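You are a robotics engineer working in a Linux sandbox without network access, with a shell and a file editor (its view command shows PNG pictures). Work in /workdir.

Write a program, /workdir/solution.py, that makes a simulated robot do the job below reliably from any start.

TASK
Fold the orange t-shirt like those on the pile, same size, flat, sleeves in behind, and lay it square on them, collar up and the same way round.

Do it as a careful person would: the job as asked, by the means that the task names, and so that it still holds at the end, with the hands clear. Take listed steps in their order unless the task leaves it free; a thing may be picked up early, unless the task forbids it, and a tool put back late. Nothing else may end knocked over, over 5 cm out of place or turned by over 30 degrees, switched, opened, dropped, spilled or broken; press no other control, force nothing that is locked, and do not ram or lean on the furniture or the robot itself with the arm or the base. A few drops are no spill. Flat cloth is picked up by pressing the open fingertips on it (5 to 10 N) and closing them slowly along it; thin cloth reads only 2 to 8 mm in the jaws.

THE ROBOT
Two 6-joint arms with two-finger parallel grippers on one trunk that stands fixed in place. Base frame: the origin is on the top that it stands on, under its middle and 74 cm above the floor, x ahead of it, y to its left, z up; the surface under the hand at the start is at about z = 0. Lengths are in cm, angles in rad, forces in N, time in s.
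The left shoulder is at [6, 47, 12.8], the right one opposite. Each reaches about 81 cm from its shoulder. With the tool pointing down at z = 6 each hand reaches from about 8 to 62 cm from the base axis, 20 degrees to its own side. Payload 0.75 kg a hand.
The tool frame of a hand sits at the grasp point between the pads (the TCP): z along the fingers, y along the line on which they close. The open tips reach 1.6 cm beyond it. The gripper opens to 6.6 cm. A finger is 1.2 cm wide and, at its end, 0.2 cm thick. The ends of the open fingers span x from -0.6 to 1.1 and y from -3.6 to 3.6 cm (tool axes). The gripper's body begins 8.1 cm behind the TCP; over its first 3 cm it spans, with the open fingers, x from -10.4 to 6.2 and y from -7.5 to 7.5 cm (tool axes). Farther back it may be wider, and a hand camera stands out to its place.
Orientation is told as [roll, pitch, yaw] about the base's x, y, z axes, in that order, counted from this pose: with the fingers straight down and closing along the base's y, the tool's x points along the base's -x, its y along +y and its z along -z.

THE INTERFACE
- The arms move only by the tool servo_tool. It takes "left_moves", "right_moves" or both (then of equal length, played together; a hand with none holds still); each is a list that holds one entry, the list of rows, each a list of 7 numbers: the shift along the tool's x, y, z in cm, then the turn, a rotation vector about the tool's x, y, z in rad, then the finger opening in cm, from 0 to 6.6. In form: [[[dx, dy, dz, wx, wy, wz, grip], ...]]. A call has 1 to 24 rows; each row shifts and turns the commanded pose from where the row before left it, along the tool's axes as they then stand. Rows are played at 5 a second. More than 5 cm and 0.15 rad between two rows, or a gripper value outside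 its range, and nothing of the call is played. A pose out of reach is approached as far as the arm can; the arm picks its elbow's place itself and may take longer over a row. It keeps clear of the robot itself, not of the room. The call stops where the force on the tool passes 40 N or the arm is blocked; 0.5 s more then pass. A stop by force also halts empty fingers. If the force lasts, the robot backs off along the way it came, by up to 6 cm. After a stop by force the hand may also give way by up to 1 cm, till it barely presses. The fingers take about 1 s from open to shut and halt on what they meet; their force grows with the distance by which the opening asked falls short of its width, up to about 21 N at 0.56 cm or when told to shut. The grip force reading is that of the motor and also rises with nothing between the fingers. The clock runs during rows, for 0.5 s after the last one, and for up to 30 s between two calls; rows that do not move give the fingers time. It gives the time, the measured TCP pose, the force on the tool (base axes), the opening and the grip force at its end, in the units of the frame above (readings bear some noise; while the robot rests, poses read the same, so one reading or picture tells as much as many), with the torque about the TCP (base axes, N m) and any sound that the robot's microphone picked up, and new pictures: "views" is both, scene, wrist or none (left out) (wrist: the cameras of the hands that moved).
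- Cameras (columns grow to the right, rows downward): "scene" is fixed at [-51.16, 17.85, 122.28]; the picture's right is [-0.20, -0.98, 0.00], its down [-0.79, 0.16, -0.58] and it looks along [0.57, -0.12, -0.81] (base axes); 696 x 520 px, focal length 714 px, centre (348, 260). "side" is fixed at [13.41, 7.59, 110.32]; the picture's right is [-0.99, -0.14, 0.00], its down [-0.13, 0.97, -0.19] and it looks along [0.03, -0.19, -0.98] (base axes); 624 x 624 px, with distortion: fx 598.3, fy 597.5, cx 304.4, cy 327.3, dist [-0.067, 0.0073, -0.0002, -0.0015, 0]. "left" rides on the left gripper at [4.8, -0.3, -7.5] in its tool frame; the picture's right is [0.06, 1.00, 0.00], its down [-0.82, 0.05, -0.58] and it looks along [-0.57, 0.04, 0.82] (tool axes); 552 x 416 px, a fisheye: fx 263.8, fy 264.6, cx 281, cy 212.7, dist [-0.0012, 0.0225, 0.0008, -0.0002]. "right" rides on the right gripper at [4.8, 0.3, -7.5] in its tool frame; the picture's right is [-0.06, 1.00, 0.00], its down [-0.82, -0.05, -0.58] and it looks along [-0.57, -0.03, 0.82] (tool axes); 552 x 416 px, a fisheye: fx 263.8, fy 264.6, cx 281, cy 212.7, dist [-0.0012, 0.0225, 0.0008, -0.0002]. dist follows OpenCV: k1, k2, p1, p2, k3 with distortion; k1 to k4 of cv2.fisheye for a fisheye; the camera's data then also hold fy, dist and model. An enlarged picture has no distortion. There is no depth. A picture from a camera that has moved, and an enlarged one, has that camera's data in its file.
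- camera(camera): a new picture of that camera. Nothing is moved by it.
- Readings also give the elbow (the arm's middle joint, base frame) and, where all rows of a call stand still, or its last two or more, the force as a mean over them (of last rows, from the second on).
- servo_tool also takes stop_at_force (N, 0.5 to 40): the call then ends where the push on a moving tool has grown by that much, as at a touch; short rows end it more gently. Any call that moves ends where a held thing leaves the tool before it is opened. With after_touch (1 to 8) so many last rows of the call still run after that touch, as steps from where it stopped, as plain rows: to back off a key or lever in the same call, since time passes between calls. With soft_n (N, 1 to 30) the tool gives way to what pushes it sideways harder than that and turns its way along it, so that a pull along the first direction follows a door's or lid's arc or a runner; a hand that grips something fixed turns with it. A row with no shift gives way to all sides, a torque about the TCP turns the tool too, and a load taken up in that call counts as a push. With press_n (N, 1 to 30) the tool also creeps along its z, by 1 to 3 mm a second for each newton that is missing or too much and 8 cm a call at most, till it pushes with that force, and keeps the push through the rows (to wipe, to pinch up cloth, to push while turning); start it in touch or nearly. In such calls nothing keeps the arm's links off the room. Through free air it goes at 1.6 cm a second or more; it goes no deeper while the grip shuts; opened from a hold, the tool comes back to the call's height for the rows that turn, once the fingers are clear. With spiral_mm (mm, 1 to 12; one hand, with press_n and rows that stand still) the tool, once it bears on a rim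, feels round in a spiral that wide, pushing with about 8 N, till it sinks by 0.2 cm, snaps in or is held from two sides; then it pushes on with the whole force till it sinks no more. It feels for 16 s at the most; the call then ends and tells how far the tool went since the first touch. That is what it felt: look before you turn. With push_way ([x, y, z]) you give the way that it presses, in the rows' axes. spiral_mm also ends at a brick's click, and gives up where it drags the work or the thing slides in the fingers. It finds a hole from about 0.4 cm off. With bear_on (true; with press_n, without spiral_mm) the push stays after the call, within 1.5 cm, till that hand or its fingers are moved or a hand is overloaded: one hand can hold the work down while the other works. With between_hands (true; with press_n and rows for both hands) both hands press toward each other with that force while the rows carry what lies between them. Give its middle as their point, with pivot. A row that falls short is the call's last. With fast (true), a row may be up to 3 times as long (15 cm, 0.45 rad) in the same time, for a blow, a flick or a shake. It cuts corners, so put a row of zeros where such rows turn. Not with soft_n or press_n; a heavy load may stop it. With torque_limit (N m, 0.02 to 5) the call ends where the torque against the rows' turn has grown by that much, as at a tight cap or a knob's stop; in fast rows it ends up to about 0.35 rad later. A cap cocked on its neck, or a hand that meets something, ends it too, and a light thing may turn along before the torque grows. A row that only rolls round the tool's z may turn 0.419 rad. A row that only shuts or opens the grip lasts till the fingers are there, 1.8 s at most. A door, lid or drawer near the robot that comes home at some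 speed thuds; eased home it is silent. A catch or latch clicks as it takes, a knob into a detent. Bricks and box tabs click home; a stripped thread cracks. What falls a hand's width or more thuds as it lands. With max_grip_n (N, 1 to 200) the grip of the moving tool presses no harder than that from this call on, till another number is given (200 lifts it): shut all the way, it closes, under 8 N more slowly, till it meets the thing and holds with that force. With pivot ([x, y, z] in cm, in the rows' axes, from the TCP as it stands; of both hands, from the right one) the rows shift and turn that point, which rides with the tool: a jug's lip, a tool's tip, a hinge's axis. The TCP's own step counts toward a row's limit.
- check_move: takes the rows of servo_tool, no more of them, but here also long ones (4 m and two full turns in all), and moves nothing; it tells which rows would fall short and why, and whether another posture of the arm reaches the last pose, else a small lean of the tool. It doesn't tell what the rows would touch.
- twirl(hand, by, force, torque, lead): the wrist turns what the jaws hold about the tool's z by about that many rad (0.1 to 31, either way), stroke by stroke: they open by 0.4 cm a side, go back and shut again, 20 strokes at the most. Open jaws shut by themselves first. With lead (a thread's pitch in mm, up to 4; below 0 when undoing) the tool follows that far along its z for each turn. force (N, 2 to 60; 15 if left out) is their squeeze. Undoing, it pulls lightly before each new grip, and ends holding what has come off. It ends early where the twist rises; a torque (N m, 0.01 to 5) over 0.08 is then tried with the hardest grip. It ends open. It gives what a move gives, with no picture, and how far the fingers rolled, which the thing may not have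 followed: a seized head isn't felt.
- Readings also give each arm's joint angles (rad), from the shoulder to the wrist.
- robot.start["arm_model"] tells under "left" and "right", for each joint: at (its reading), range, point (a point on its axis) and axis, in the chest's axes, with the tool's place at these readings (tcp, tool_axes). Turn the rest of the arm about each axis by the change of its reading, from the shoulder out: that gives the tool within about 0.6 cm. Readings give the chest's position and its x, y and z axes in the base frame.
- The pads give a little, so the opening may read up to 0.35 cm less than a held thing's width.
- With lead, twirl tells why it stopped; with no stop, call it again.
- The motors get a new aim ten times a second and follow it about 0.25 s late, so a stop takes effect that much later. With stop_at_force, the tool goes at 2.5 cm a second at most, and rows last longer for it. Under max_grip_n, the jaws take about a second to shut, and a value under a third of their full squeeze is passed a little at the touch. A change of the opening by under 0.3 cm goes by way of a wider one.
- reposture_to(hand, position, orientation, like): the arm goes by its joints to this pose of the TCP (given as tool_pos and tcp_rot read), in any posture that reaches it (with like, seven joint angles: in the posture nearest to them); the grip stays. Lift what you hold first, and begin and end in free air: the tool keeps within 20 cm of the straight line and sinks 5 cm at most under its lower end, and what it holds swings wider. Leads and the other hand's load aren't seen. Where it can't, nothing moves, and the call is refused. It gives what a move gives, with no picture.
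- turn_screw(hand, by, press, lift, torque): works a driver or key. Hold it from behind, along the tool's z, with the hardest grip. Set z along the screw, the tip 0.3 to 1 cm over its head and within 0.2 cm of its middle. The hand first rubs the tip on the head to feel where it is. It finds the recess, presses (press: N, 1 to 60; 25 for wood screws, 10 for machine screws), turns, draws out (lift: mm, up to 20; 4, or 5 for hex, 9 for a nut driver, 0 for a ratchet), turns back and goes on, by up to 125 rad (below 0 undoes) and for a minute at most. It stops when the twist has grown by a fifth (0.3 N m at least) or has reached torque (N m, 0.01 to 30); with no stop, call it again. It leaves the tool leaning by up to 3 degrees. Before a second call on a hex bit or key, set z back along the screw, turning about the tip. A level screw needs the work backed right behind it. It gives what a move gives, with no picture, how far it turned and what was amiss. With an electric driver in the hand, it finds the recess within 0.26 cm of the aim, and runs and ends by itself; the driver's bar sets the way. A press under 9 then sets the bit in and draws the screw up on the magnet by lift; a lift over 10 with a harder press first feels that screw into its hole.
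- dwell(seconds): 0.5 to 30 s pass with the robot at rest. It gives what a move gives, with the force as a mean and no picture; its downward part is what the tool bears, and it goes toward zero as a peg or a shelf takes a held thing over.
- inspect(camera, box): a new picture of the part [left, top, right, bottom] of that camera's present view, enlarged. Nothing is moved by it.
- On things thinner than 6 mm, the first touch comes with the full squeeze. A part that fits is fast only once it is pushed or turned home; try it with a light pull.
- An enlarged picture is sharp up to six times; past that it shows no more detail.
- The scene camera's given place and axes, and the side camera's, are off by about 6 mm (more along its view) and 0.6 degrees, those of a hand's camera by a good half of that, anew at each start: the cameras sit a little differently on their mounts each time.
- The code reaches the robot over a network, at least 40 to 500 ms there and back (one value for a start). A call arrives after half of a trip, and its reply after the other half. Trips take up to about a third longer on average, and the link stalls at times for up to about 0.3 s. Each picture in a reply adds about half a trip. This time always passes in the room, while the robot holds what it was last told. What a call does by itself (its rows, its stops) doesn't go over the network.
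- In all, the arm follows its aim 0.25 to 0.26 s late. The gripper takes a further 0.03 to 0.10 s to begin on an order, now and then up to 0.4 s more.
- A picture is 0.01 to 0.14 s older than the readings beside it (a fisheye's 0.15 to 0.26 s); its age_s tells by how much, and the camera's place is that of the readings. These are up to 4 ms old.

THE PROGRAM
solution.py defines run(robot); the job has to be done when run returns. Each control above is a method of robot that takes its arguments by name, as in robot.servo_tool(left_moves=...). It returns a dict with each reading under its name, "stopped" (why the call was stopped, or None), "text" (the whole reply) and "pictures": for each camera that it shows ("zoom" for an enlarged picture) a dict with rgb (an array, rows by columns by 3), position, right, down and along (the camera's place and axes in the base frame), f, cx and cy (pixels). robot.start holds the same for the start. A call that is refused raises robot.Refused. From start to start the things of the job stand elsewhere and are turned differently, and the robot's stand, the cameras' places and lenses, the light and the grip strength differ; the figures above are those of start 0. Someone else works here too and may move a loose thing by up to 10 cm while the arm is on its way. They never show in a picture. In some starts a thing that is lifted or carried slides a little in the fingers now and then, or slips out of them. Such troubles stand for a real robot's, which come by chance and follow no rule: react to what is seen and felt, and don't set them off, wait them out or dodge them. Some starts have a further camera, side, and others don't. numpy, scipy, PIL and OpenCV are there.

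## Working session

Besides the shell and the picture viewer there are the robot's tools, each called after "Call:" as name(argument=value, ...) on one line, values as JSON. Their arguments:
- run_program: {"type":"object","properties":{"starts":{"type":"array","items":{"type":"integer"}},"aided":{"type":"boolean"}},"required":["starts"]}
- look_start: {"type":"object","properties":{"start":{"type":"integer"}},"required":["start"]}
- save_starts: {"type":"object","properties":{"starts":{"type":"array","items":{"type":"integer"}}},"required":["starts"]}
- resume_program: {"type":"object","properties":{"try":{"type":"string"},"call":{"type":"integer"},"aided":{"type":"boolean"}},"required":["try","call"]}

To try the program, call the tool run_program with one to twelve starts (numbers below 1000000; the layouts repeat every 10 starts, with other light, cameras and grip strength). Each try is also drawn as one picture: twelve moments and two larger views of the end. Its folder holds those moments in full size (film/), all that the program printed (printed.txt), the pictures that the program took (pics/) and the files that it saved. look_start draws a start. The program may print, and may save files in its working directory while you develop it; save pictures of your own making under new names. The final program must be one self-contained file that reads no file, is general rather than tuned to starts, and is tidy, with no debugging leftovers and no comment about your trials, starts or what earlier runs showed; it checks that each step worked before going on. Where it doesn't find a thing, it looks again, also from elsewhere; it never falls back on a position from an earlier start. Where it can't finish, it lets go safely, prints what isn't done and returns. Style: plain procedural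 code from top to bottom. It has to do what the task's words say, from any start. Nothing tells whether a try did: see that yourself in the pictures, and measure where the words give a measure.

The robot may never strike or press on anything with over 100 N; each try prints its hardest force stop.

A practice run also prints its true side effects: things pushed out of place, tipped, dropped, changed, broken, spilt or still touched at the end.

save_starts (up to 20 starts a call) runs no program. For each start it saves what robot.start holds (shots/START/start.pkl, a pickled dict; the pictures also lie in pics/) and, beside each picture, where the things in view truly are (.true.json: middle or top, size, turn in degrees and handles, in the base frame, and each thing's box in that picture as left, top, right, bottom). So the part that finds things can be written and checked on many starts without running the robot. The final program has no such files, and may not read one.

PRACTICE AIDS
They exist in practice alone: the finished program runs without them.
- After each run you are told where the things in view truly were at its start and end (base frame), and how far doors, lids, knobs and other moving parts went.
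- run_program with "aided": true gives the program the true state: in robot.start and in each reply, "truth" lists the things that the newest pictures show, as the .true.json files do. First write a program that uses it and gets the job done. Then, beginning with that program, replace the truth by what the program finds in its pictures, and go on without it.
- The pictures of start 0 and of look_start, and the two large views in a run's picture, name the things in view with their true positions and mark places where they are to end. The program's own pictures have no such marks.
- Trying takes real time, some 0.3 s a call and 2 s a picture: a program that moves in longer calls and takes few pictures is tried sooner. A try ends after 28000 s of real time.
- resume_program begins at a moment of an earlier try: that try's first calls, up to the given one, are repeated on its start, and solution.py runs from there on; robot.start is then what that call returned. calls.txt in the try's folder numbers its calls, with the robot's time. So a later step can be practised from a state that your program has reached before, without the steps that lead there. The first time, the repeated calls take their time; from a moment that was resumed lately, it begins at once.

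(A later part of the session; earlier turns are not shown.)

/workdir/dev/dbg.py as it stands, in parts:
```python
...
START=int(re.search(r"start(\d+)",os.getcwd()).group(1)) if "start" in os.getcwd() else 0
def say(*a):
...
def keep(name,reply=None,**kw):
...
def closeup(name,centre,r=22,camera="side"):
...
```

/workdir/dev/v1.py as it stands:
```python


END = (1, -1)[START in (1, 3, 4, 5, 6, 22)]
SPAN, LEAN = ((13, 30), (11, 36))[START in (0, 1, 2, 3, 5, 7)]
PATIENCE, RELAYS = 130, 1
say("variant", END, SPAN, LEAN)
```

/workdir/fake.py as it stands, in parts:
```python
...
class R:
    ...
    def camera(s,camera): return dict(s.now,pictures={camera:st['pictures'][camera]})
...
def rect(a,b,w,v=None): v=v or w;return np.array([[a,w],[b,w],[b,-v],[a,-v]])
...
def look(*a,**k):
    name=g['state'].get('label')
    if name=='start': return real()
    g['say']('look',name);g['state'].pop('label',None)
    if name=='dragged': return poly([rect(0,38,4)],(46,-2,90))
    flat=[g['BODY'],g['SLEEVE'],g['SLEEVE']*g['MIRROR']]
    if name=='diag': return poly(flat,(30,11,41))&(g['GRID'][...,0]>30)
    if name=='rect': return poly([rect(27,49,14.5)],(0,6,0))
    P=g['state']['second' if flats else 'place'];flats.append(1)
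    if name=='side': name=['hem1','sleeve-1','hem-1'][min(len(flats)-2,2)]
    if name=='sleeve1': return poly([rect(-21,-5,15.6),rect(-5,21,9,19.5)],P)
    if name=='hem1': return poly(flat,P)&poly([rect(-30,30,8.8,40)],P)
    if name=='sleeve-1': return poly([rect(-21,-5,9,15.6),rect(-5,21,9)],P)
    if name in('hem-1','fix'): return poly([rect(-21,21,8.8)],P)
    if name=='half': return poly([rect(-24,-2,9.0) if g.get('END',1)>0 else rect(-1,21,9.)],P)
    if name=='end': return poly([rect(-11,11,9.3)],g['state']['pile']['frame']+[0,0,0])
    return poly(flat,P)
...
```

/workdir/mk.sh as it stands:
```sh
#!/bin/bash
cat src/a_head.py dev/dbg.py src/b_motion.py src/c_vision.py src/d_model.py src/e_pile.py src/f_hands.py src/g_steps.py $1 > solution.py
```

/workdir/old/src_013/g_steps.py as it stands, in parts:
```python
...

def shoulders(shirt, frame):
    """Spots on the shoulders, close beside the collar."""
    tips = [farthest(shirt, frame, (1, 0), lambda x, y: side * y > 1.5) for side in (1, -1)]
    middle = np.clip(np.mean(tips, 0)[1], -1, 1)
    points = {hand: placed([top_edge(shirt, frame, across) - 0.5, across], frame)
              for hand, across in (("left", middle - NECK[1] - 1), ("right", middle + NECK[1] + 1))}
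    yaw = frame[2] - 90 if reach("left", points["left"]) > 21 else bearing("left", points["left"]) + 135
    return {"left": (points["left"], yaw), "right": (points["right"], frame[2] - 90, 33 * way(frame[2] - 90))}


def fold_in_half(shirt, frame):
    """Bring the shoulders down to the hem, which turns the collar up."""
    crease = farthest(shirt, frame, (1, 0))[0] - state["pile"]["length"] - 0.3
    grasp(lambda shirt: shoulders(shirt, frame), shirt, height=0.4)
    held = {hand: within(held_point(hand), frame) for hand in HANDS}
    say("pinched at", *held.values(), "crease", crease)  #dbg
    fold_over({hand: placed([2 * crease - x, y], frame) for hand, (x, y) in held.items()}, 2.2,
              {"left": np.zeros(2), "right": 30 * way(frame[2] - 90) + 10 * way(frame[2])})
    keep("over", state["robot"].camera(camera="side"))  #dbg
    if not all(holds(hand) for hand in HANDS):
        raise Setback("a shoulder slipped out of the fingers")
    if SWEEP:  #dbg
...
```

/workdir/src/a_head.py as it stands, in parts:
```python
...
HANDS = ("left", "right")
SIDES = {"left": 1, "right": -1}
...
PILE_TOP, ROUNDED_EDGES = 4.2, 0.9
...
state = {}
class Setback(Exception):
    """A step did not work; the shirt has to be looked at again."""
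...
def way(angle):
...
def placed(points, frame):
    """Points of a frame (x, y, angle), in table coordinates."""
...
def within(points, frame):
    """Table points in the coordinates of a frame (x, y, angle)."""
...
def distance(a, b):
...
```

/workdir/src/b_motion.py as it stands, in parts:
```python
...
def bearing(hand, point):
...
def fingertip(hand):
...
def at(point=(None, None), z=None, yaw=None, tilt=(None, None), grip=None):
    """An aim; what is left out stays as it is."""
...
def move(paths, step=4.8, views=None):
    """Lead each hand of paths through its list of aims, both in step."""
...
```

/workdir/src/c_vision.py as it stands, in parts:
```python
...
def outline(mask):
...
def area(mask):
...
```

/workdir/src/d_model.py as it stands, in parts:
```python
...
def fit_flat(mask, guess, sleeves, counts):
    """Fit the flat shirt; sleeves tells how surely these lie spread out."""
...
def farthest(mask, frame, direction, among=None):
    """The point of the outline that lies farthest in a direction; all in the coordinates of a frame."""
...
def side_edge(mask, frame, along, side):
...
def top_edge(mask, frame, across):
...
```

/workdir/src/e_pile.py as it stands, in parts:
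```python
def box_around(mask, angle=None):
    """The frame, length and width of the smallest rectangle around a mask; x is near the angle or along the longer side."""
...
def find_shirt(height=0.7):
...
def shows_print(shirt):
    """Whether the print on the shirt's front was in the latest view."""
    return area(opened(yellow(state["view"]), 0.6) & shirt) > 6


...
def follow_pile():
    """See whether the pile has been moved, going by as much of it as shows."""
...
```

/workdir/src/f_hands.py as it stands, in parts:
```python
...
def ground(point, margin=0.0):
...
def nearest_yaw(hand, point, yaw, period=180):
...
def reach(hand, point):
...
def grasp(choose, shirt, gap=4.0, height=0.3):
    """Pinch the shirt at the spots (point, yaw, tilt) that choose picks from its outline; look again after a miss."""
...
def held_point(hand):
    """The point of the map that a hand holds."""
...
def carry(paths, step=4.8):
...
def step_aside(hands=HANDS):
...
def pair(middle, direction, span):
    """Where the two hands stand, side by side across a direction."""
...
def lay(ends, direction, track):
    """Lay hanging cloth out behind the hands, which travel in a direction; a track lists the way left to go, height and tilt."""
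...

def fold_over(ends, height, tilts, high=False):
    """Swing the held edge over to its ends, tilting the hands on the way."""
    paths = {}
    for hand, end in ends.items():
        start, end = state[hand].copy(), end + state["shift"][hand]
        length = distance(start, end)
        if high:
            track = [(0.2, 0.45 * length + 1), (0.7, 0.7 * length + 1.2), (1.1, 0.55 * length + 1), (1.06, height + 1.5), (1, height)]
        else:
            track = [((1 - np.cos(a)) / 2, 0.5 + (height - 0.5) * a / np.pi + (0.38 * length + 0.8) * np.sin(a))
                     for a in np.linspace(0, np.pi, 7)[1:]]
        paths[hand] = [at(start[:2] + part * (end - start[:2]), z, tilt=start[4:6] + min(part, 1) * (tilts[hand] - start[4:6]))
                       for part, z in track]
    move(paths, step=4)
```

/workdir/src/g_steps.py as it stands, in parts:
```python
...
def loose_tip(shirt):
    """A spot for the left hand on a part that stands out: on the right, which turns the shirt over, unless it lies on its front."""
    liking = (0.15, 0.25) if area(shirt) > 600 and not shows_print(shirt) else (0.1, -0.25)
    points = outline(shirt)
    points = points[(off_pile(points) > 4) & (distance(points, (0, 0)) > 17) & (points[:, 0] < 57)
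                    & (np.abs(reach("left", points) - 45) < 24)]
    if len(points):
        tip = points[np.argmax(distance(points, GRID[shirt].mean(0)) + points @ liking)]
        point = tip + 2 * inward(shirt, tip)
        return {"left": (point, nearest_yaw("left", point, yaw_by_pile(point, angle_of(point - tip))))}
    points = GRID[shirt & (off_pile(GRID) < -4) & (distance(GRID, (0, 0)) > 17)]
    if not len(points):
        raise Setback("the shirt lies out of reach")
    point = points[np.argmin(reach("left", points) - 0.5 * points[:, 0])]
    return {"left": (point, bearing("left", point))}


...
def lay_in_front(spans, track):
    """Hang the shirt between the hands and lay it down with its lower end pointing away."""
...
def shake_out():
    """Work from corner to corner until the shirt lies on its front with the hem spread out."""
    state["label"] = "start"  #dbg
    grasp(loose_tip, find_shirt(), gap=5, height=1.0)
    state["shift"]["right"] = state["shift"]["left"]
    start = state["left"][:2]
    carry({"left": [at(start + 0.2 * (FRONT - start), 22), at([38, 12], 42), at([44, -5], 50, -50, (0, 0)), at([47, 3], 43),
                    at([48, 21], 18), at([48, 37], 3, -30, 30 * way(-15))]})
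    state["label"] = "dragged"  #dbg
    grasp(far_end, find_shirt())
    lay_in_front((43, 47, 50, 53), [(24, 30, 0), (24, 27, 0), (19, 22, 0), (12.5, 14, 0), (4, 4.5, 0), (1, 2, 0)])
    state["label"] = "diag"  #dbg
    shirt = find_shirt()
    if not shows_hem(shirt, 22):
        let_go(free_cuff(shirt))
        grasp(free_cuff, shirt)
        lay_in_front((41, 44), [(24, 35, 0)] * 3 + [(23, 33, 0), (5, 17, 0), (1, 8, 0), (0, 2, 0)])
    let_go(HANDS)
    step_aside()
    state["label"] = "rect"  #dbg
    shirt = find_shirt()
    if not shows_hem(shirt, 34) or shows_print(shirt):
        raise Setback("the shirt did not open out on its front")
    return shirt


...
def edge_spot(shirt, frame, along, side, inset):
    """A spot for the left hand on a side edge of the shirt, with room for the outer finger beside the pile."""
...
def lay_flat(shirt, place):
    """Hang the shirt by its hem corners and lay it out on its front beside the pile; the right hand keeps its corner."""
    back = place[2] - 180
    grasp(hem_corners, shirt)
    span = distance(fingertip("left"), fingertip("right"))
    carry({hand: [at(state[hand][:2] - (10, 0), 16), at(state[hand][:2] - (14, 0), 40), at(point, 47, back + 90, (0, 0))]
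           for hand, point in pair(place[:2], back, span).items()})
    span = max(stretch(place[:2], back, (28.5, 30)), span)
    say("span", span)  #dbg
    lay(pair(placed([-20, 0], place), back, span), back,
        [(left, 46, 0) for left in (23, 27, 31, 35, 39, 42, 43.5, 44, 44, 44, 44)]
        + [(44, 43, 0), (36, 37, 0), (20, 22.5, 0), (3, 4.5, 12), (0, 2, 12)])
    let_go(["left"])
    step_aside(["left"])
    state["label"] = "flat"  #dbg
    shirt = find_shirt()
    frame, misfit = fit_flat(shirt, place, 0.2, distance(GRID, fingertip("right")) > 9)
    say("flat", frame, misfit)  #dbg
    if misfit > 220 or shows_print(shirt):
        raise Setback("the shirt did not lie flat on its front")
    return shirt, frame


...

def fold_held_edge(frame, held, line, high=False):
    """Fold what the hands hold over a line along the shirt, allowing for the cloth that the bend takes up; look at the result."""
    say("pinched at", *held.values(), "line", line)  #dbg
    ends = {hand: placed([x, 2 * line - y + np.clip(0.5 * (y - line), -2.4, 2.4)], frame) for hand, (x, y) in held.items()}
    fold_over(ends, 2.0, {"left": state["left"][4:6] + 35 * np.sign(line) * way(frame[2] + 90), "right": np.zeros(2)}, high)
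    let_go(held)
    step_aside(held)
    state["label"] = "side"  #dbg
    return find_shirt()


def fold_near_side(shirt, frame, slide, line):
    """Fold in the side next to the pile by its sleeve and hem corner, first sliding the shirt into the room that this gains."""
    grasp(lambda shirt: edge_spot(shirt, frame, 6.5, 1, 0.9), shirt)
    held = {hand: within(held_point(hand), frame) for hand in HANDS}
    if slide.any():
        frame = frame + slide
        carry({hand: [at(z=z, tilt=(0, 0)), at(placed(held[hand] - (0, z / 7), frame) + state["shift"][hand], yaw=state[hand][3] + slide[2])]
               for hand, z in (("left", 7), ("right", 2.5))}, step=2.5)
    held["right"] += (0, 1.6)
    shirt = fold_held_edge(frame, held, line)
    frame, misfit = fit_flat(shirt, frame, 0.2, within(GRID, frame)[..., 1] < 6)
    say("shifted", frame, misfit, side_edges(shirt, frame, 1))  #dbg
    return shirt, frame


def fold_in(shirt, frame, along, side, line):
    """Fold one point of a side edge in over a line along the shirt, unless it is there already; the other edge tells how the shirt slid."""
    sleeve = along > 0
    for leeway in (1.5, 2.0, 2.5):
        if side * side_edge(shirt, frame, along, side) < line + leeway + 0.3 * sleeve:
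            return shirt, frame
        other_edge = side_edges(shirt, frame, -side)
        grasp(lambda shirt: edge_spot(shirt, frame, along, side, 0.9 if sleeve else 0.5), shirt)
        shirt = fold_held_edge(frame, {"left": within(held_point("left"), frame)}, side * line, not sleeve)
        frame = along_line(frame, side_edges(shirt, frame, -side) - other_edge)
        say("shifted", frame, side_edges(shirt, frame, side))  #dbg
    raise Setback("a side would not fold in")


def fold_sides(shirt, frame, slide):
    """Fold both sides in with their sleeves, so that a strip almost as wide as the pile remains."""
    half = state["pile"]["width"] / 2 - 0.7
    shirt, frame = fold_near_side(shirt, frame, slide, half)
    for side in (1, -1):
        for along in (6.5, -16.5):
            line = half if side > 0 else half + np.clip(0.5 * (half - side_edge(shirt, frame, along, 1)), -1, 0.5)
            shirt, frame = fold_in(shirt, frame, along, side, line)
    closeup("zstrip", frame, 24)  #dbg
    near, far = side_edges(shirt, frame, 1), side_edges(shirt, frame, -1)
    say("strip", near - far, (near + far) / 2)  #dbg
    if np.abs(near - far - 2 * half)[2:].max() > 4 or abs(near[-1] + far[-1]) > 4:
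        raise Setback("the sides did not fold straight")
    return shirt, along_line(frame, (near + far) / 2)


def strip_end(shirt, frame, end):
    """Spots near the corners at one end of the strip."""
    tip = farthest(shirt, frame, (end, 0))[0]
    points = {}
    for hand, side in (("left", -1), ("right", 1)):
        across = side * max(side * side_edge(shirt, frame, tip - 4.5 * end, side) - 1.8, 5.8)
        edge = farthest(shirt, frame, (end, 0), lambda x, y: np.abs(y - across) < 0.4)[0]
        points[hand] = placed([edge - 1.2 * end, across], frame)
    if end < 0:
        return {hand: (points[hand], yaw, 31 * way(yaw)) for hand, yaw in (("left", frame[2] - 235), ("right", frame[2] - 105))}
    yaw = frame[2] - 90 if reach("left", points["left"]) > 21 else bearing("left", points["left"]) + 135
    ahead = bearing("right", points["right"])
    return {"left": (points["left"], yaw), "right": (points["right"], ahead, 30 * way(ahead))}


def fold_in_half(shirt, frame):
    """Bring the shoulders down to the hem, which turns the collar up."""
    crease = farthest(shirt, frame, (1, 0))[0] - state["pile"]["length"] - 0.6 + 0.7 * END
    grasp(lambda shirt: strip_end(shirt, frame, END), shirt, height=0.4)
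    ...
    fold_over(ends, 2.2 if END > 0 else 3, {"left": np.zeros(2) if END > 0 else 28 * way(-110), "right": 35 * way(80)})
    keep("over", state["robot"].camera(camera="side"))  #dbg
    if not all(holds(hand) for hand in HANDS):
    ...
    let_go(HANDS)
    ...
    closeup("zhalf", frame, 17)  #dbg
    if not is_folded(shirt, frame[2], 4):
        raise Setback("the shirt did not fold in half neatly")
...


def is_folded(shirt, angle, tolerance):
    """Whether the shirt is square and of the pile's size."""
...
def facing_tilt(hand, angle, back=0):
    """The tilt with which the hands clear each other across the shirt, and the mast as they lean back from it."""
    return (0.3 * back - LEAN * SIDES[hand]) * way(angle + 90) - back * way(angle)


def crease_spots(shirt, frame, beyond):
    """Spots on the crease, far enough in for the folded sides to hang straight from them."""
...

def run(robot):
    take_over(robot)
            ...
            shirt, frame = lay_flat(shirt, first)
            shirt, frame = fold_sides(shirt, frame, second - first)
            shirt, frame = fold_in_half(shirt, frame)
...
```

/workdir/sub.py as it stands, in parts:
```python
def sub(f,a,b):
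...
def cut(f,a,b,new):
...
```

View /workdir/v/a.png

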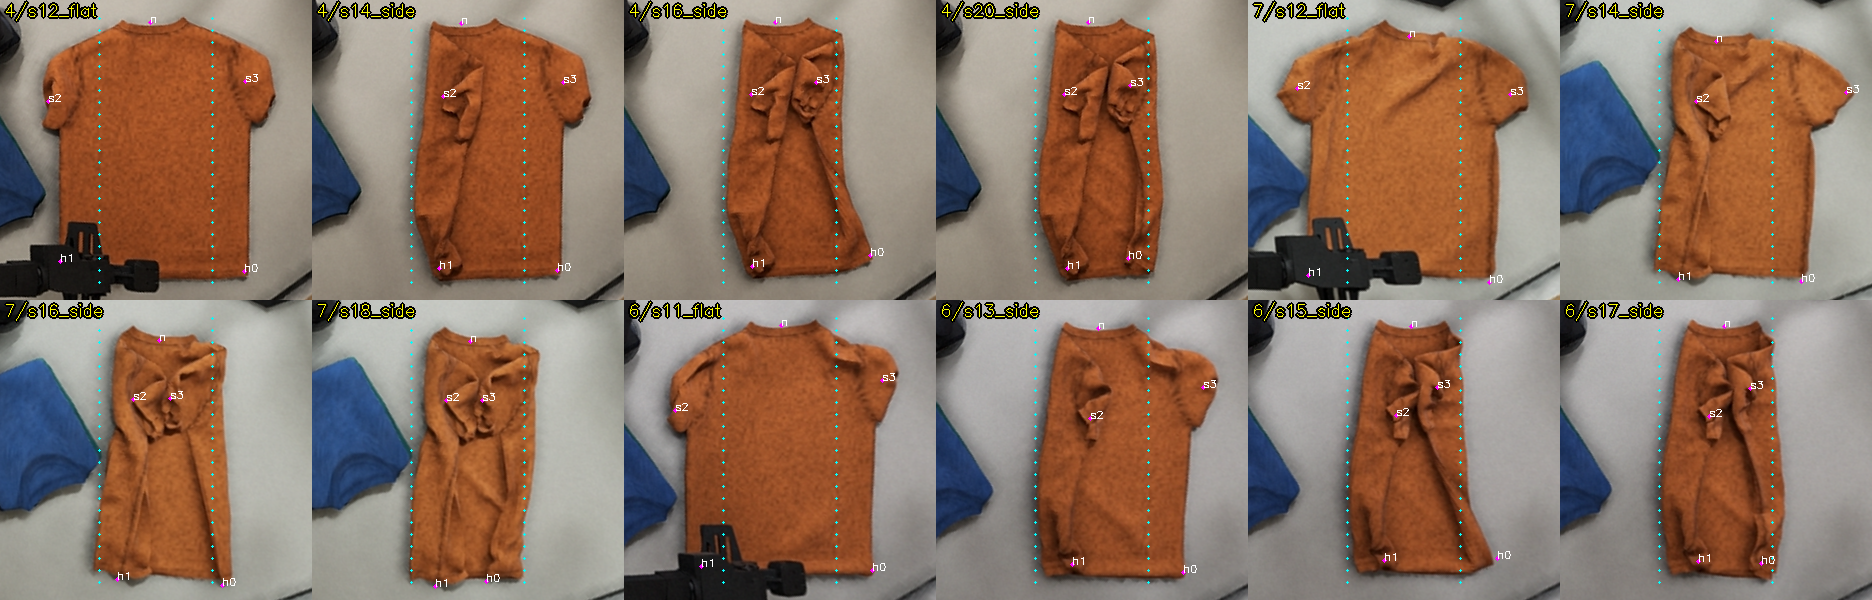

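```bash
cd /workdir && cp -r src old/src_014 && python3 - <<'E'
from sub import *
G='src/g_steps.py';F='src/f_hands.py';E='src/e_pile.py';A='src/a_head.py'
sub(G,'''    liking = (0.15, 0.25) if area(shirt) > 600 and not shows_print(shirt) else (0.1, -0.25)
''','''    liking = (0.15, 0.4) if box_around(shirt)[1] > 35 and not shows_print(shirt) else (0.1, -0.25)
''')
sub(G,'''        lay_in_front((41, 44), [''','''    lay_in_front((41, 44), [''')
sub(G,'misfit > 220','misfit > 140')
sub(G,'lay(pair(placed([-20, 0], place), back, span), back,','lay(pair(placed([-20, 0], place) + (state["shift"]["left"] + state["shift"]["right"]) / 2, back, span), back,')
sub(E,'& shirt) > 6','& shirt) > 3')
cut(F,'def fold_over',None,'''def fold_over(ends, height, tilts, rise):
    """Swing the held edge over to its ends, tilting the hands on the way; rise is the height of the swing for its length."""
    paths = {}
    for hand, end in ends.items():
        start, end = state[hand].copy(), end + state["shift"][hand]
        length = distance(start, end)
        if rise > 0.5:
            track = [(0.2, 0.45 * length + 1), (0.7, rise * length + 1.2), (1.1, 0.55 * length + 1), (1.06, height + 1.5), (1, height)]
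        else:
            track = [((1 - np.cos(a)) / 2, np.interp(a, (0, np.pi), (max(start[2], 0.5), height)) + (rise * length + 0.8) * np.sin(a))
                     for a in np.linspace(0, np.pi, 7)[1:]]
        paths[hand] = [at(start[:2] + part * (end - start[:2]), z, tilt=start[4:6] + min(part, 1) * (tilts[hand] - start[4:6]))
                       for part, z in track]
    move(paths, step=4)


''')
sub(G,'def fold_held_edge(frame, held, line, high=False):','def fold_held_edge(frame, held, line, rise):')
sub(G,'"right": np.zeros(2)}, high)','"right": np.zeros(2)}, rise)')
cut(G,'def fold_near_side','    frame, misfit = fit_flat(shirt, frame, 0.2, within','''def fold_near_side(shirt, frame, closer, line):
    """Fold in the side next to the pile by its sleeve and hem corner, first sliding the shirt to a closer frame if there is one."""
    grasp(lambda shirt: edge_spot(shirt, frame, 6.5, 1, 0.9), shirt)
    held = {hand: within(held_point(hand), frame) for hand in HANDS}
    if closer is not None:
        carry({hand: [at(placed(held[hand] - (0, z / 3), step) + state["shift"][hand], z, state[hand][3] + step[2] - frame[2], (0, 0))
                      for step in (frame, closer)] for hand, z in (("left", 9), ("right", 2.5))}, step=2.5)
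        frame = closer
    shirt = fold_held_edge(frame, {hand: point + (0, 0.6) * (hand == "right") - (0, 0.8) * (hand == "left") for hand, point in held.items()}, line, 0.38 if closer is None else 0.2)
'''.replace('point + (0, 0.6) * (hand == "right") - (0, 0.8) * (hand == "left")','point + (0, 0.5 - 1.3 * SIDES[hand])'))
sub(G,'side * line, not sleeve)','side * line, 0.38 if sleeve else 0.7)')
sub(G,'def fold_sides(shirt, frame, slide):','def fold_sides(shirt, frame, closer):')
sub(G,'fold_near_side(shirt, frame, slide, half)','fold_near_side(shirt, frame, closer, half)')
sub(G,'half + np.clip(0.5 * (half - side_edge(shirt, frame, along, 1)), -1, 0.5)','half - np.clip(0.4 * (side_edge(shirt, frame, along, 1) - half + 1.2), -0.3, 1)')
sub(G,'for leeway in (1.5, 2.0, 2.5):','for leeway in (2.0, 2.6, 3.2):')
sub(G,'for along in (6.5, -16.5):','for along in (6.5, -15.5):')
sub(G,''' or abs(near[-1] + far[-1]) > 4:''',''' or abs(collar_offset(shirt, frame, (near[-1] + far[-1]) / 2)) > 2.3:''')
sub(G,'def fold_sides(','''def collar_offset(shirt, frame, middle):
    """How far the collar lies beside a middle line."""
    return np.mean([farthest(shirt, frame, (1, 0.1 * side), lambda x, y: side * (y - middle) > 1.5)[1] for side in (1, -1)]) - middle


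def fold_sides(''')
cut(G,'def strip_end','    keep("over"','''def shoulders(shirt, frame):
    """Spots on the shoulders, beside the collar."""
    top = farthest(shirt, frame, (1, 0))[0]
    points = {}
    for hand, side in SIDES.items():
        across = -side * max(-side * side_edge(shirt, frame, top - 4.5, -side) - 1.8, 5.8)
        points[hand] = placed([top_edge(shirt, frame, across) - 1.2, across], frame)
    yaw = frame[2] - 90 if reach("left", points["left"]) > 21 else bearing("left", points["left"]) + 135
    ahead = bearing("right", points["right"])
    return {"left": (points["left"], yaw), "right": (points["right"], ahead, 30 * way(ahead))}


def fold_in_half(shirt, frame):
    """Bring the shoulders down over the hem, which turns the collar up."""
    crease = farthest(shirt, frame, (1, 0))[0] - state["pile"]["length"] - 1.5
    grasp(lambda shirt: shoulders(shirt, frame), shirt, height=0.4)
    held = {hand: within(held_point(hand), frame) for hand in HANDS}
    say("pinched at", *held.values(), "crease", crease)  #dbg
    ends = {hand: placed([2 * crease - x - 0.5 * SIDES[hand], y], frame) for hand, (x, y) in held.items()}
    fold_over(ends, 2.2, {"left": np.zeros(2), "right": 35 * way(80)}, ARC)
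''')
sub(G,'if not is_folded(shirt, frame[2], 4):','if not is_folded(shirt, frame[2], 4.5):')
cut(G,'def crease_spots','def run(','''def crease_spots(shirt, frame):
    """Spots on the crease, far enough in for the folded sides to hang straight from them."""
    crease = farthest(shirt, frame, (-1, 0))[0]
    middle = np.mean([side_edge(shirt, frame, crease + 4, side) for side in (1, -1)])
    spots = {}
    for hand, side in SIDES.items():
        across = middle + 6 * side
        edge = farthest(shirt, frame, (-1, 0), lambda x, y: np.abs(y - across) < 0.4)[0]
        spots[hand] = placed([edge + 1.2, across], frame), frame[2] - 90 * side, facing_tilt(hand, frame[2])
    return spots


def lay_on_pile(shirt, frame, correction):
    """Hang the folded shirt by its crease and lay it on the pile, collar first."""
    _, length, _ = box_around(shirt, frame[2])
    grasp(lambda shirt: crease_spots(shirt, frame), shirt, gap=5, height=1.3)
    held = {hand: within(held_point(hand), frame) for hand in HANDS}
    say("held at", *held.values())  #dbg
    middle, hang = (held["left"] + held["right"]) / 2, length - 3.5
    yaws = {hand: state[hand][3] - frame[2] for hand in HANDS}

    def go(frame, origin, track):
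        carry({hand: [at(placed(point - middle + origin + (along, 0), frame) + state["shift"][hand], z, yaws[hand] + frame[2],
                         facing_tilt(hand, frame[2], back)) for along, z, back in track] for hand, point in held.items()}, step=3.5)

    high = PILE_TOP + hang + 7
    go(frame, middle, [(0, ground(frame) + 5, 0), (0.6 * hang, high, 0)])
    keep("hang", state["robot"].camera(camera="scene"))  #dbg
    goal = follow_pile() + correction
    go(goal, (3.7 - length / 2, 0), [(hang, high - 1, 0)] * 5 + [(along, PILE_TOP + z, back) for along, z, back in (
        (hang, hang + 1, 0), (0.47 * hang, 0.55 * hang, 8), (2, 4, 28), (0, 2.3, 28))])
    carry({hand: [at(2 * state[hand][:2] - fingertip(hand)[:2])] for hand in HANDS})
    keep("held_end", state["robot"].camera(camera="side"))  #dbg
    move({hand: [at(grip=3.5), at(z=PILE_TOP + 12)] for hand in HANDS}, step=3)
    step_aside()


def stack(shirt, frame):
    """Lay the folded shirt on the pile, and again if it does not lie square."""
    correction = np.zeros(3)
    for _ in range(RELAYS):
        lay_on_pile(shirt, frame, correction)
        goal = follow_pile()
        state["label"] = "end"  #dbg
        shirt = find_shirt(PILE_TOP + 1.5)
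        frame, length, width = box_around(shirt, goal[2])
        points = within(outline(shirt), goal)
        edges = np.abs([points.max(0), points.min(0)]) - [state["pile"]["length"] / 2, state["pile"]["width"] / 2]
        closeup("zend", goal, 17)  #dbg
        say("end", within(frame[:2], goal), frame[2] - goal[2], length, width, "fill", 100 * area(shirt) / length / width, "edges", edges)  #dbg
        extra(shirt, frame)  #dbg
        if not is_folded(shirt, goal[2], 2.4):
            raise Setback("the fold came loose on the way to the pile")
        if np.abs(edges).max() < 2.0 and abs(frame[2] - goal[2]) < 7:
            return
        correction = correction + 0.7 * (goal - frame)
    raise Setback("the shirt does not lie square on the pile")


''')
sub(G,'fold_sides(shirt, frame, second - first)','fold_sides(shirt, frame, second if (first != second).any() else None)')
sub(G,'LEAN * SIDES','33 * SIDES')
open('dev/v1.py','w').write('''

ARC = (0.13, 0.24)[START in (1, 3, 4, 5, 6, 22)]
PATIENCE, RELAYS = 130, 1
say("variant", ARC)
def extra(shirt, frame):
    closeup("zscene", frame, 17, "scene")
    yaw = nearest_yaw("right", frame, frame[2])
    p = placed([0, -26], frame)
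    move({"right": [at(placed([8, -14], frame), 17, frame[2] + 90, 35 * way(frame[2] + 90), 4.0), at()]}, views="wrist"); keep("wrist")
    path = []
    for q in ((-7, -4.5), (-7, 4.5), (-1, 4.5), (-1, -4.5)):
        p = placed(q, frame) + state["shift"]["right"]
        path += [at(p, 13, bearing("right", p), (0, 0)), at(z=7.5), at(z=6.0), at(), at(z=13), at()]
    move({"right": path}); step_aside(["right"])
    state["label"] = "end"; find_shirt(PILE_TOP + 1.5); closeup("patend", frame, 17)
''')
sub('fake.py',"rect(-24,-2,9.0) if g.get('END',1)>0 else rect(-1,21,9.)","rect(-26,-2.5,9.0)")
E
./mk.sh dev/v1.py; for n in 0 1 2 3 4 5 6 7 8 9; do python3 fake.py $n|tail -1; grep -E "CLOSE|FAR|SETBACK" /tmp/f/x_start$n/log.txt | cut -c1-90; done; grep -A2 "crease" /tmp/f/x_start{5,1}/log.txt | cut -c1-120
```

```text
ok 177.0 s cpu 2.4690058599999998
CLOSE 0.7 LOW 7.6 POST 5.6 149.8 [10.9, -6.9, 7.8] [17.6, -19.3, 7.5]
ok 177.6 s cpu 2.692198315
CLOSE 0.5 LOW 7.6 POST 8.1 150.2 [12.5, -10.3, 7.8] [20.0, -22.3, 7.5]
ok 178.4 s cpu 3.217272927
ok 181.2 s cpu 2.462464414
ok 178.6 s cpu 2.524305587
CLOSE 1.4 LOW 10.2 POST 7.1 124.0 [19.0, 28.8, 6.5] [10.8, 16.6, 6.3]
ok 185.0 s cpu 3.9393064539999996
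ok 181.0 s cpu 3.663415756
ok 184.0 s cpu 2.4717562280000003
ok 183.4 s cpu 2.475903216
ok 185.0 s cpu 3.7668585410000004
/tmp/f/x_start5/log.txt:pinched at [20.2, -7.3] [19.7, 7.5] crease -3.1
/tmp/f/x_start5/log.txt-  [3s 138.2] l [60.2, 14.7, 2.2, 80.6, 0.0, 0.0, 0.0] err [-0.0, -0.0, -0.0] F [-0.2, 0.3, 0.0] 
/tmp/f/x_start5/log.txt-  [3s 138.2] r [53.2, 1.5, 2.2, 85.3, 6.1, 34.5, 0.0] err [-0.0, -0.0, 0.0] F [0.6, -0.5, 0.4] g
--
/tmp/f/x_start1/log.txt:pinched at [20.3, -7.2] [19.7, 7.4] crease -3.0
/tmp/f/x_start1/log.txt-  [2s 133.8] l [59.5, 13.1, 2.2, 80.4, 0.0, 0.0, 0.0] err [-0.0, 0.0, -0.0] F [-0.1, 0.3, -0.9] 
/tmp/f/x_start1/log.txt-  [2s 133.8] r [52.0, 0.4, 2.2, 85.6, 6.1, 34.5, 0.0] err [0.0, -0.0, 0.0] F [0.5, 0.6, 0.9] gap
```

Call:
run_program(starts=[0,1,2,3,4,5,6,7,8,9,22,23], aided=true)

```text
start 0: the program ran to its end; ended at 161 s after 73 calls; force stops 0; side effects: none; picture: runs/015_start0/film.png
truly, at the start (base frame, cm): orange t-shirt middle [11.1, 21.4, 2.6], its own corners (two of the hem, then the upper outer ends) [[12.9, 20.7, 0.1], [9.5, 26.5, 0.1], [7.3, 30.1, 0.5], [17.8, 14.1, 0.1]], the middle of its top edge [11.1, 32.9, 0.1], 24% lying open; wool dryer ball middle [51.4, -43.0, 3.3], turned -94.0 degrees
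truly, at the end (base frame, cm): orange t-shirt middle [43.2, 13.8, 1.9], its own corners (two of the hem, then the upper outer ends) [[55.6, 19.8, 1.2], [51.3, 3.1, 1.8], [42.6, 8.5, 3.1], [38.3, 17.3, 3.3]], the middle of its top edge [47.2, 14.3, 0.6], 27% lying open; shirt basket middle [25.4, 72.0, 3.8], turned 0.0 degrees; wool dryer ball middle [51.4, -43.0, 3.3], turned -94.0 degrees; folded blue t-shirt middle [21.4, -9.1, 3.1], turned -64.0 degrees; wool dryer ball middle [50.4, 73.0, 3.3], turned -93.0 degrees; folded teal t-shirt middle [22.1, -8.6, 1.0], turned -66.0 degrees
Not done: the orange shirt does not lie neatly folded on the pile, because a shoulder slipped out of the fingers.

start 1: the program ran to its end; ended at 227 s after 89 calls; force stops 0; side effects: none; picture: runs/015_start1/film.png
truly, at the start (base frame, cm): orange t-shirt middle [11.1, 21.4, 2.6], its own corners (two of the hem, then the upper outer ends) [[12.9, 20.7, 0.1], [9.5, 26.5, 0.1], [7.3, 30.1, 0.5], [17.8, 14.1, 0.1]], the middle of its top edge [11.1, 32.9, 0.1], 24% lying open; wool dryer ball middle [51.4, -43.0, 3.3], turned -94.0 degrees; folded blue t-shirt middle [22.7, -12.1, 3.1], turned -59.0 degrees; folded teal t-shirt middle [23.3, -11.6, 1.0], turned -62.0 degrees
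truly, at the end (base frame, cm): orange t-shirt middle [21.7, -12.4, 5.5], its own corners (two of the hem, then the upper outer ends) [[26.7, -4.7, 4.5], [30.7, -17.2, 4.7], [23.0, -10.8, 4.8], [21.9, -6.4, 5.9]], the middle of its top edge [32.4, -7.2, 4.3], 28% lying open; shirt basket middle [25.4, 72.0, 3.8], turned 0.0 degrees; wool dryer ball middle [51.4, -43.0, 3.3], turned -94.0 degrees; folded blue t-shirt middle [22.7, -12.1, 3.1], turned -59.0 degrees; folded teal t-shirt middle [23.3, -11.6, 1.0], turned -62.0 degrees; wool dryer ball middle [50.4, 73.0, 3.3], turned -93.0 degrees
The orange shirt lies folded on the pile.

start 2: the program ran to its end; ended at 203 s after 102 calls; force stops 0; side effects: none; picture: runs/015_start2/film.png
truly, at the start (base frame, cm): orange t-shirt middle [11.1, 21.4, 2.6], its own corners (two of the hem, then the upper outer ends) [[12.9, 20.7, 0.1], [9.5, 26.5, 0.1], [7.3, 30.1, 0.5], [17.8, 14.1, 0.1]], the middle of its top edge [11.1, 32.9, 0.1], 24% lying open; wool dryer ball middle [51.4, -43.0, 3.3], turned -94.0 degrees; shirt basket middle [25.4, 72.0, 3.8], turned 0.0 degrees; folded blue t-shirt middle [18.6, -14.0, 3.1], turned -95.0 degrees; folded teal t-shirt middle [19.6, -14.2, 1.0], turned -98.0 degrees; wool dryer ball middle [50.4, 73.0, 3.3], turned -93.0 degrees
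truly, at the end (base frame, cm): orange t-shirt middle [18.8, -13.9, 5.5], its own corners (two of the hem, then the upper outer ends) [[31.1, -8.0, 4.5], [29.9, -20.3, 5.0], [19.0, -14.2, 5.0], [19.8, -9.5, 4.9]], the middle of its top edge [28.2, -15.5, 5.9], 27% lying open; shirt basket middle [25.4, 72.0, 3.8], turned 0.0 degrees; wool dryer ball middle [51.4, -43.0, 3.3], turned -94.0 degrees; folded blue t-shirt middle [18.6, -14.0, 3.1], turned -95.0 degrees; folded teal t-shirt middle [19.6, -14.2, 1.0], turned -98.0 degrees; wool dryer ball middle [50.4, 73.0, 3.3], turned -93.0 degrees
Not done: the orange shirt does not lie neatly folded on the pile, because the shirt does not lie square on the pile.

start 3: the program ran to its end; ended at 205 s after 94 calls; force stops 0; side effects: none; picture: runs/015_start3/film.png
truly, at the start (base frame, cm): orange t-shirt middle [11.1, 21.4, 2.6], its own corners (two of the hem, then the upper outer ends) [[12.9, 20.7, 0.1], [9.5, 26.5, 0.1], [7.3, 30.1, 0.5], [17.8, 14.1, 0.1]], the middle of its top edge [11.1, 32.9, 0.1], 24% lying open; wool dryer ball middle [51.4, -43.0, 3.3], turned -94.0 degrees; folded blue t-shirt middle [20.0, -15.9, 3.1], turned -109.0 degrees; folded teal t-shirt middle [20.9, -15.7, 1.0], turned -111.0 degrees; shirt basket middle [25.4, 72.0, 3.8], turned 0.0 degrees
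truly, at the end (base frame, cm): orange t-shirt middle [20.1, -15.4, 5.6], its own corners (two of the hem, then the upper outer ends) [[29.2, -13.1, 5.4], [24.9, -22.9, 5.3], [18.0, -18.5, 5.0], [24.2, -16.2, 4.9]], the middle of its top edge [30.0, -20.2, 4.3], 28% lying open; shirt basket middle [25.4, 72.0, 3.8], turned 0.0 degrees; wool dryer ball middle [51.4, -43.0, 3.3], turned -94.0 degrees; folded blue t-shirt middle [20.0, -15.9, 3.1], turned -109.0 degrees; folded teal t-shirt middle [20.9, -15.7, 1.0], turned -111.0 degrees; wool dryer ball middle [50.4, 73.0, 3.3], turned -93.0 degrees
The orange shirt lies folded on the pile.

start 4: the program ran to its end; ended at 227 s after 103 calls; force stops 0; side effects: none; picture: runs/015_start4/film.png
truly, at the start (base frame, cm): orange t-shirt middle [11.1, 21.4, 2.6], its own corners (two of the hem, then the upper outer ends) [[12.9, 20.7, 0.1], [9.5, 26.5, 0.1], [7.3, 30.1, 0.5], [17.8, 14.1, 0.1]], the middle of its top edge [11.1, 32.9, 0.1], 24% lying open; wool dryer ball middle [51.4, -43.0, 3.3], turned -94.0 degrees; shirt basket middle [25.4, 72.0, 3.8], turned 0.0 degrees; wool dryer ball middle [50.4, 73.0, 3.3], turned -93.0 degrees; folded blue t-shirt middle [16.3, -16.0, 3.1], turned -95.0 degrees; folded teal t-shirt middle [17.3, -16.2, 1.0], turned -98.0 degrees
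truly, at the end (base frame, cm): orange t-shirt middle [15.2, -15.1, 5.6], its own corners (two of the hem, then the upper outer ends) [[23.2, -9.2, 5.1], [19.1, -21.8, 4.7], [17.0, -16.1, 5.3], [17.1, -12.5, 4.7]], the middle of its top edge [26.9, -18.1, 4.3], 30% lying open; shirt basket middle [25.4, 72.0, 3.8], turned 0.0 degrees; wool dryer ball middle [51.4, -43.0, 3.3], turned -94.0 degrees; folded blue t-shirt middle [16.3, -16.0, 3.1], turned -95.0 degrees; folded teal t-shirt middle [17.3, -16.2, 1.0], turned -98.0 degrees; wool dryer ball middle [50.4, 73.0, 3.3], turned -93.0 degrees
The orange shirt lies folded on the pile.

start 5: the program ran to its end; ended at 180 s after 73 calls; force stops 0; side effects: none; picture: runs/015_start5/film.png
truly, at the start (base frame, cm): orange t-shirt middle [11.1, 21.4, 2.6], its own corners (two of the hem, then the upper outer ends) [[12.9, 20.7, 0.1], [9.5, 26.5, 0.1], [7.3, 30.1, 0.5], [17.8, 14.1, 0.1]], the middle of its top edge [11.1, 32.9, 0.1], 24% lying open; wool dryer ball middle [51.4, -43.0, 3.3], turned -94.0 degrees; shirt basket middle [25.4, 72.0, 3.8], turned 0.0 degrees; wool dryer ball middle [50.4, 73.0, 3.3], turned -93.0 degrees
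truly, at the end (base frame, cm): orange t-shirt middle [44.6, 12.4, 1.9], its own corners (two of the hem, then the upper outer ends) [[55.6, 18.8, 1.4], [52.9, 5.3, 0.4], [45.1, 13.2, 0.6], [44.2, 17.5, 2.4]], the middle of its top edge [44.1, 5.7, 3.8], 26% lying open; shirt basket middle [25.4, 72.0, 3.8], turned 0.0 degrees; wool dryer ball middle [51.4, -43.0, 3.3], turned -94.0 degrees; wool dryer ball middle [50.4, 73.0, 3.3], turned -93.0 degrees; folded blue t-shirt middle [18.8, -3.5, 3.1], turned -85.0 degrees; folded teal t-shirt middle [20.0, -2.8, 1.0], turned -88.0 degrees
Not done: the orange shirt does not lie neatly folded on the pile, because a shoulder slipped out of the fingers.

start 6: the program ran to its end; ended at 253 s after 102 calls; force stops 0; side effects: none; picture: runs/015_start6/film.png
truly, at the start (base frame, cm): orange t-shirt middle [11.1, 21.4, 2.6], its own corners (two of the hem, then the upper outer ends) [[12.9, 20.7, 0.1], [9.5, 26.5, 0.1], [7.3, 30.1, 0.5], [17.8, 14.1, 0.1]], the middle of its top edge [11.1, 32.9, 0.1], 24% lying open; wool dryer ball middle [51.4, -43.0, 3.3], turned -94.0 degrees; folded blue t-shirt middle [19.9, -13.7, 3.1], turned -85.0 degrees; folded teal t-shirt middle [21.2, -12.9, 1.0], turned -88.0 degrees
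truly, at the end (base frame, cm): orange t-shirt middle [19.7, -14.3, 5.2], its own corners (two of the hem, then the upper outer ends) [[25.6, -4.1, 6.1], [27.4, -19.3, 4.3], [20.0, -20.7, 4.9], [27.1, -13.0, 4.2]], the middle of its top edge [31.2, -19.0, 4.2], 32% lying open; shirt basket middle [25.4, 72.0, 3.8], turned 0.0 degrees; wool dryer ball middle [51.4, -43.0, 3.3], turned -94.0 degrees; folded blue t-shirt middle [19.9, -13.7, 3.1], turned -85.0 degrees; folded teal t-shirt middle [21.2, -12.9, 1.0], turned -88.0 degrees; wool dryer ball middle [50.4, 73.0, 3.3], turned -93.0 degrees
Not done: the orange shirt does not lie neatly folded on the pile, because the fold came loose on the way to the pile.

start 7: the program ran to its end; ended at 219 s after 98 calls; force stops 0; side effects: none; picture: runs/015_start7/film.png
truly, at the start (base frame, cm): orange t-shirt middle [11.1, 21.4, 2.6], its own corners (two of the hem, then the upper outer ends) [[12.9, 20.7, 0.1], [9.5, 26.5, 0.1], [7.3, 30.1, 0.5], [17.8, 14.1, 0.1]], the middle of its top edge [11.1, 32.9, 0.1], 24% lying open; wool dryer ball middle [51.4, -43.0, 3.3], turned -94.0 degrees; shirt basket middle [25.4, 72.0, 3.8], turned 0.0 degrees; wool dryer ball middle [50.4, 73.0, 3.3], turned -93.0 degrees
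truly, at the end (base frame, cm): orange t-shirt middle [21.8, -3.0, 5.1], its own corners (two of the hem, then the upper outer ends) [[34.7, 4.1, 2.3], [36.4, -10.0, 1.2], [22.7, -4.2, 6.1], [20.0, -4.9, 4.6]], the middle of its top edge [28.7, -5.1, 5.3], 32% lying open; shirt basket middle [25.4, 72.0, 3.8], turned 0.0 degrees; wool dryer ball middle [51.4, -43.0, 3.3], turned -94.0 degrees; wool dryer ball middle [50.4, 73.0, 3.3], turned -93.0 degrees; folded blue t-shirt middle [21.8, -2.4, 3.1], turned -79.0 degrees
Not done: the orange shirt does not lie neatly folded on the pile, because the fold came loose on the way to the pile.

start 8: the program ran to its end; ended at 191 s after 96 calls; force stops 0; side effects: none; picture: runs/015_start8/film.png
truly, at the start (base frame, cm): orange t-shirt middle [11.1, 21.4, 2.6], its own corners (two of the hem, then the upper outer ends) [[12.9, 20.7, 0.1], [9.5, 26.5, 0.1], [7.3, 30.1, 0.5], [17.8, 14.1, 0.1]], the middle of its top edge [11.1, 32.9, 0.1], 24% lying open; wool dryer ball middle [51.4, -43.0, 3.3], turned -94.0 degrees; shirt basket middle [25.4, 72.0, 3.8], turned 0.0 degrees; wool dryer ball middle [50.4, 73.0, 3.3], turned -93.0 degrees; folded blue t-shirt middle [17.0, -17.8, 3.1], turned -109.0 degrees; folded teal t-shirt middle [17.9, -17.6, 1.0], turned -111.0 degrees
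truly, at the end (base frame, cm): orange t-shirt middle [16.3, -16.8, 5.4], its own corners (two of the hem, then the upper outer ends) [[30.5, -12.4, 3.0], [27.0, -24.0, 6.6], [14.7, -18.4, 5.0], [14.6, -14.3, 5.6]], the middle of its top edge [24.1, -19.9, 6.2], 28% lying open; shirt basket middle [25.4, 72.0, 3.8], turned 0.0 degrees; wool dryer ball middle [51.4, -43.0, 3.3], turned -94.0 degrees; folded blue t-shirt middle [16.7, -18.1, 3.1], turned -103.0 degrees; folded teal t-shirt middle [17.7, -18.0, 1.0], turned -106.0 degrees; wool dryer ball middle [50.4, 73.0, 3.3], turned -93.0 degrees
Not done: the orange shirt does not lie neatly folded on the pile, because the shirt does not lie square on the pile.

start 9: the program ran to its end; ended at 232 s after 98 calls; force stops 0; side effects: none; picture: runs/015_start9/film.png
truly, at the start (base frame, cm): orange t-shirt middle [11.1, 21.4, 2.6], its own corners (two of the hem, then the upper outer ends) [[12.9, 20.7, 0.1], [9.5, 26.5, 0.1], [7.3, 30.1, 0.5], [17.8, 14.1, 0.1]], the middle of its top edge [11.1, 32.9, 0.1], 24% lying open; wool dryer ball middle [51.4, -43.0, 3.3], turned -94.0 degrees; folded blue t-shirt middle [20.3, -12.7, 3.1], turned -100.0 degrees; folded teal t-shirt middle [21.3, -12.9, 1.0], turned -103.0 degrees
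truly, at the end (base frame, cm): orange t-shirt middle [20.0, -12.9, 5.5], its own corners (two of the hem, then the upper outer ends) [[32.2, -10.3, 4.9], [28.9, -22.9, 4.2], [19.4, -13.7, 4.8], [24.0, -13.0, 5.2]], the middle of its top edge [28.2, -16.6, 6.5], 29% lying open; shirt basket middle [25.4, 72.0, 3.8], turned 0.0 degrees; wool dryer ball middle [51.4, -43.0, 3.3], turned -94.0 degrees; folded blue t-shirt middle [20.3, -12.7, 3.1], turned -100.0 degrees; wool dryer ball middle [50.4, 73.0, 3.3], turned -93.0 degrees; folded teal t-shirt middle [21.3, -12.9, 1.0], turned -103.0 degrees
Not done: the orange shirt does not lie neatly folded on the pile, because the fold came loose on the way to the pile.

start 22: the program ran to its end; ended at 228 s after 103 calls; force stops 0; side effects: none; picture: runs/015_start22/film.png
truly, at the start (base frame, cm): orange t-shirt middle [11.1, 21.4, 2.6], its own corners (two of the hem, then the upper outer ends) [[12.9, 20.7, 0.1], [9.5, 26.5, 0.1], [7.3, 30.1, 0.5], [17.8, 14.1, 0.1]], the middle of its top edge [11.1, 32.9, 0.1], 24% lying open; wool dryer ball middle [51.4, -43.0, 3.3], turned -94.0 degrees; shirt basket middle [25.4, 72.0, 3.8], turned 0.0 degrees; folded blue t-shirt middle [18.6, -14.0, 3.1], turned -95.0 degrees; wool dryer ball middle [50.4, 73.0, 3.3], turned -93.0 degrees; folded teal t-shirt middle [19.6, -14.2, 1.0], turned -98.0 degrees
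truly, at the end (base frame, cm): orange t-shirt middle [17.5, -14.3, 5.5], its own corners (two of the hem, then the upper outer ends) [[26.2, -6.7, 5.8], [20.9, -23.7, 4.3], [17.4, -17.1, 4.8], [19.8, -9.2, 5.0]], the middle of its top edge [28.9, -18.4, 4.3], 30% lying open; shirt basket middle [25.4, 72.0, 3.8], turned 0.0 degrees; wool dryer ball middle [51.4, -43.0, 3.3], turned -94.0 degrees; folded blue t-shirt middle [18.6, -14.0, 3.1], turned -95.0 degrees; folded teal t-shirt middle [19.6, -14.2, 1.0], turned -98.0 degrees; wool dryer ball middle [50.4, 73.0, 3.3], turned -93.0 degrees
Not done: the orange shirt does not lie neatly folded on the pile, because the fold came loose on the way to the pile.

start 23: the program ran to its end; ended at 212 s after 76 calls; force stops 0; side effects: none; picture: runs/015_start23/film.png
truly, at the start (base frame, cm): orange t-shirt middle [11.1, 21.4, 2.6], its own corners (two of the hem, then the upper outer ends) [[12.9, 20.7, 0.1], [9.5, 26.5, 0.1], [7.3, 30.1, 0.5], [17.8, 14.1, 0.1]], the middle of its top edge [11.1, 32.9, 0.1], 24% lying open; wool dryer ball middle [51.4, -43.0, 3.3], turned -94.0 degrees; shirt basket middle [25.4, 72.0, 3.8], turned 0.0 degrees; wool dryer ball middle [50.4, 73.0, 3.3], turned -93.0 degrees; folded blue t-shirt middle [20.0, -15.9, 3.1], turned -109.0 degrees; folded teal t-shirt middle [20.9, -15.7, 1.0], turned -111.0 degrees
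truly, at the end (base frame, cm): orange t-shirt middle [41.7, 0.7, 1.7], its own corners (two of the hem, then the upper outer ends) [[54.6, 10.0, 1.8], [55.0, -1.8, 1.6], [36.8, -3.2, 1.8], [38.1, 4.2, 0.5]], the middle of its top edge [45.3, -3.0, 4.8], 30% lying open; shirt basket middle [25.4, 72.0, 3.8], turned 0.0 degrees; wool dryer ball middle [51.4, -43.0, 3.3], turned -94.0 degrees; folded blue t-shirt middle [19.7, -15.9, 3.1], turned -109.0 degrees; folded teal t-shirt middle [20.9, -15.7, 1.0], turned -111.0 degrees; wool dryer ball middle [50.4, 73.0, 3.3], turned -93.0 degrees
Not done: the orange shirt does not lie neatly folded on the pile, because a shoulder slipped out of the fingers.
```

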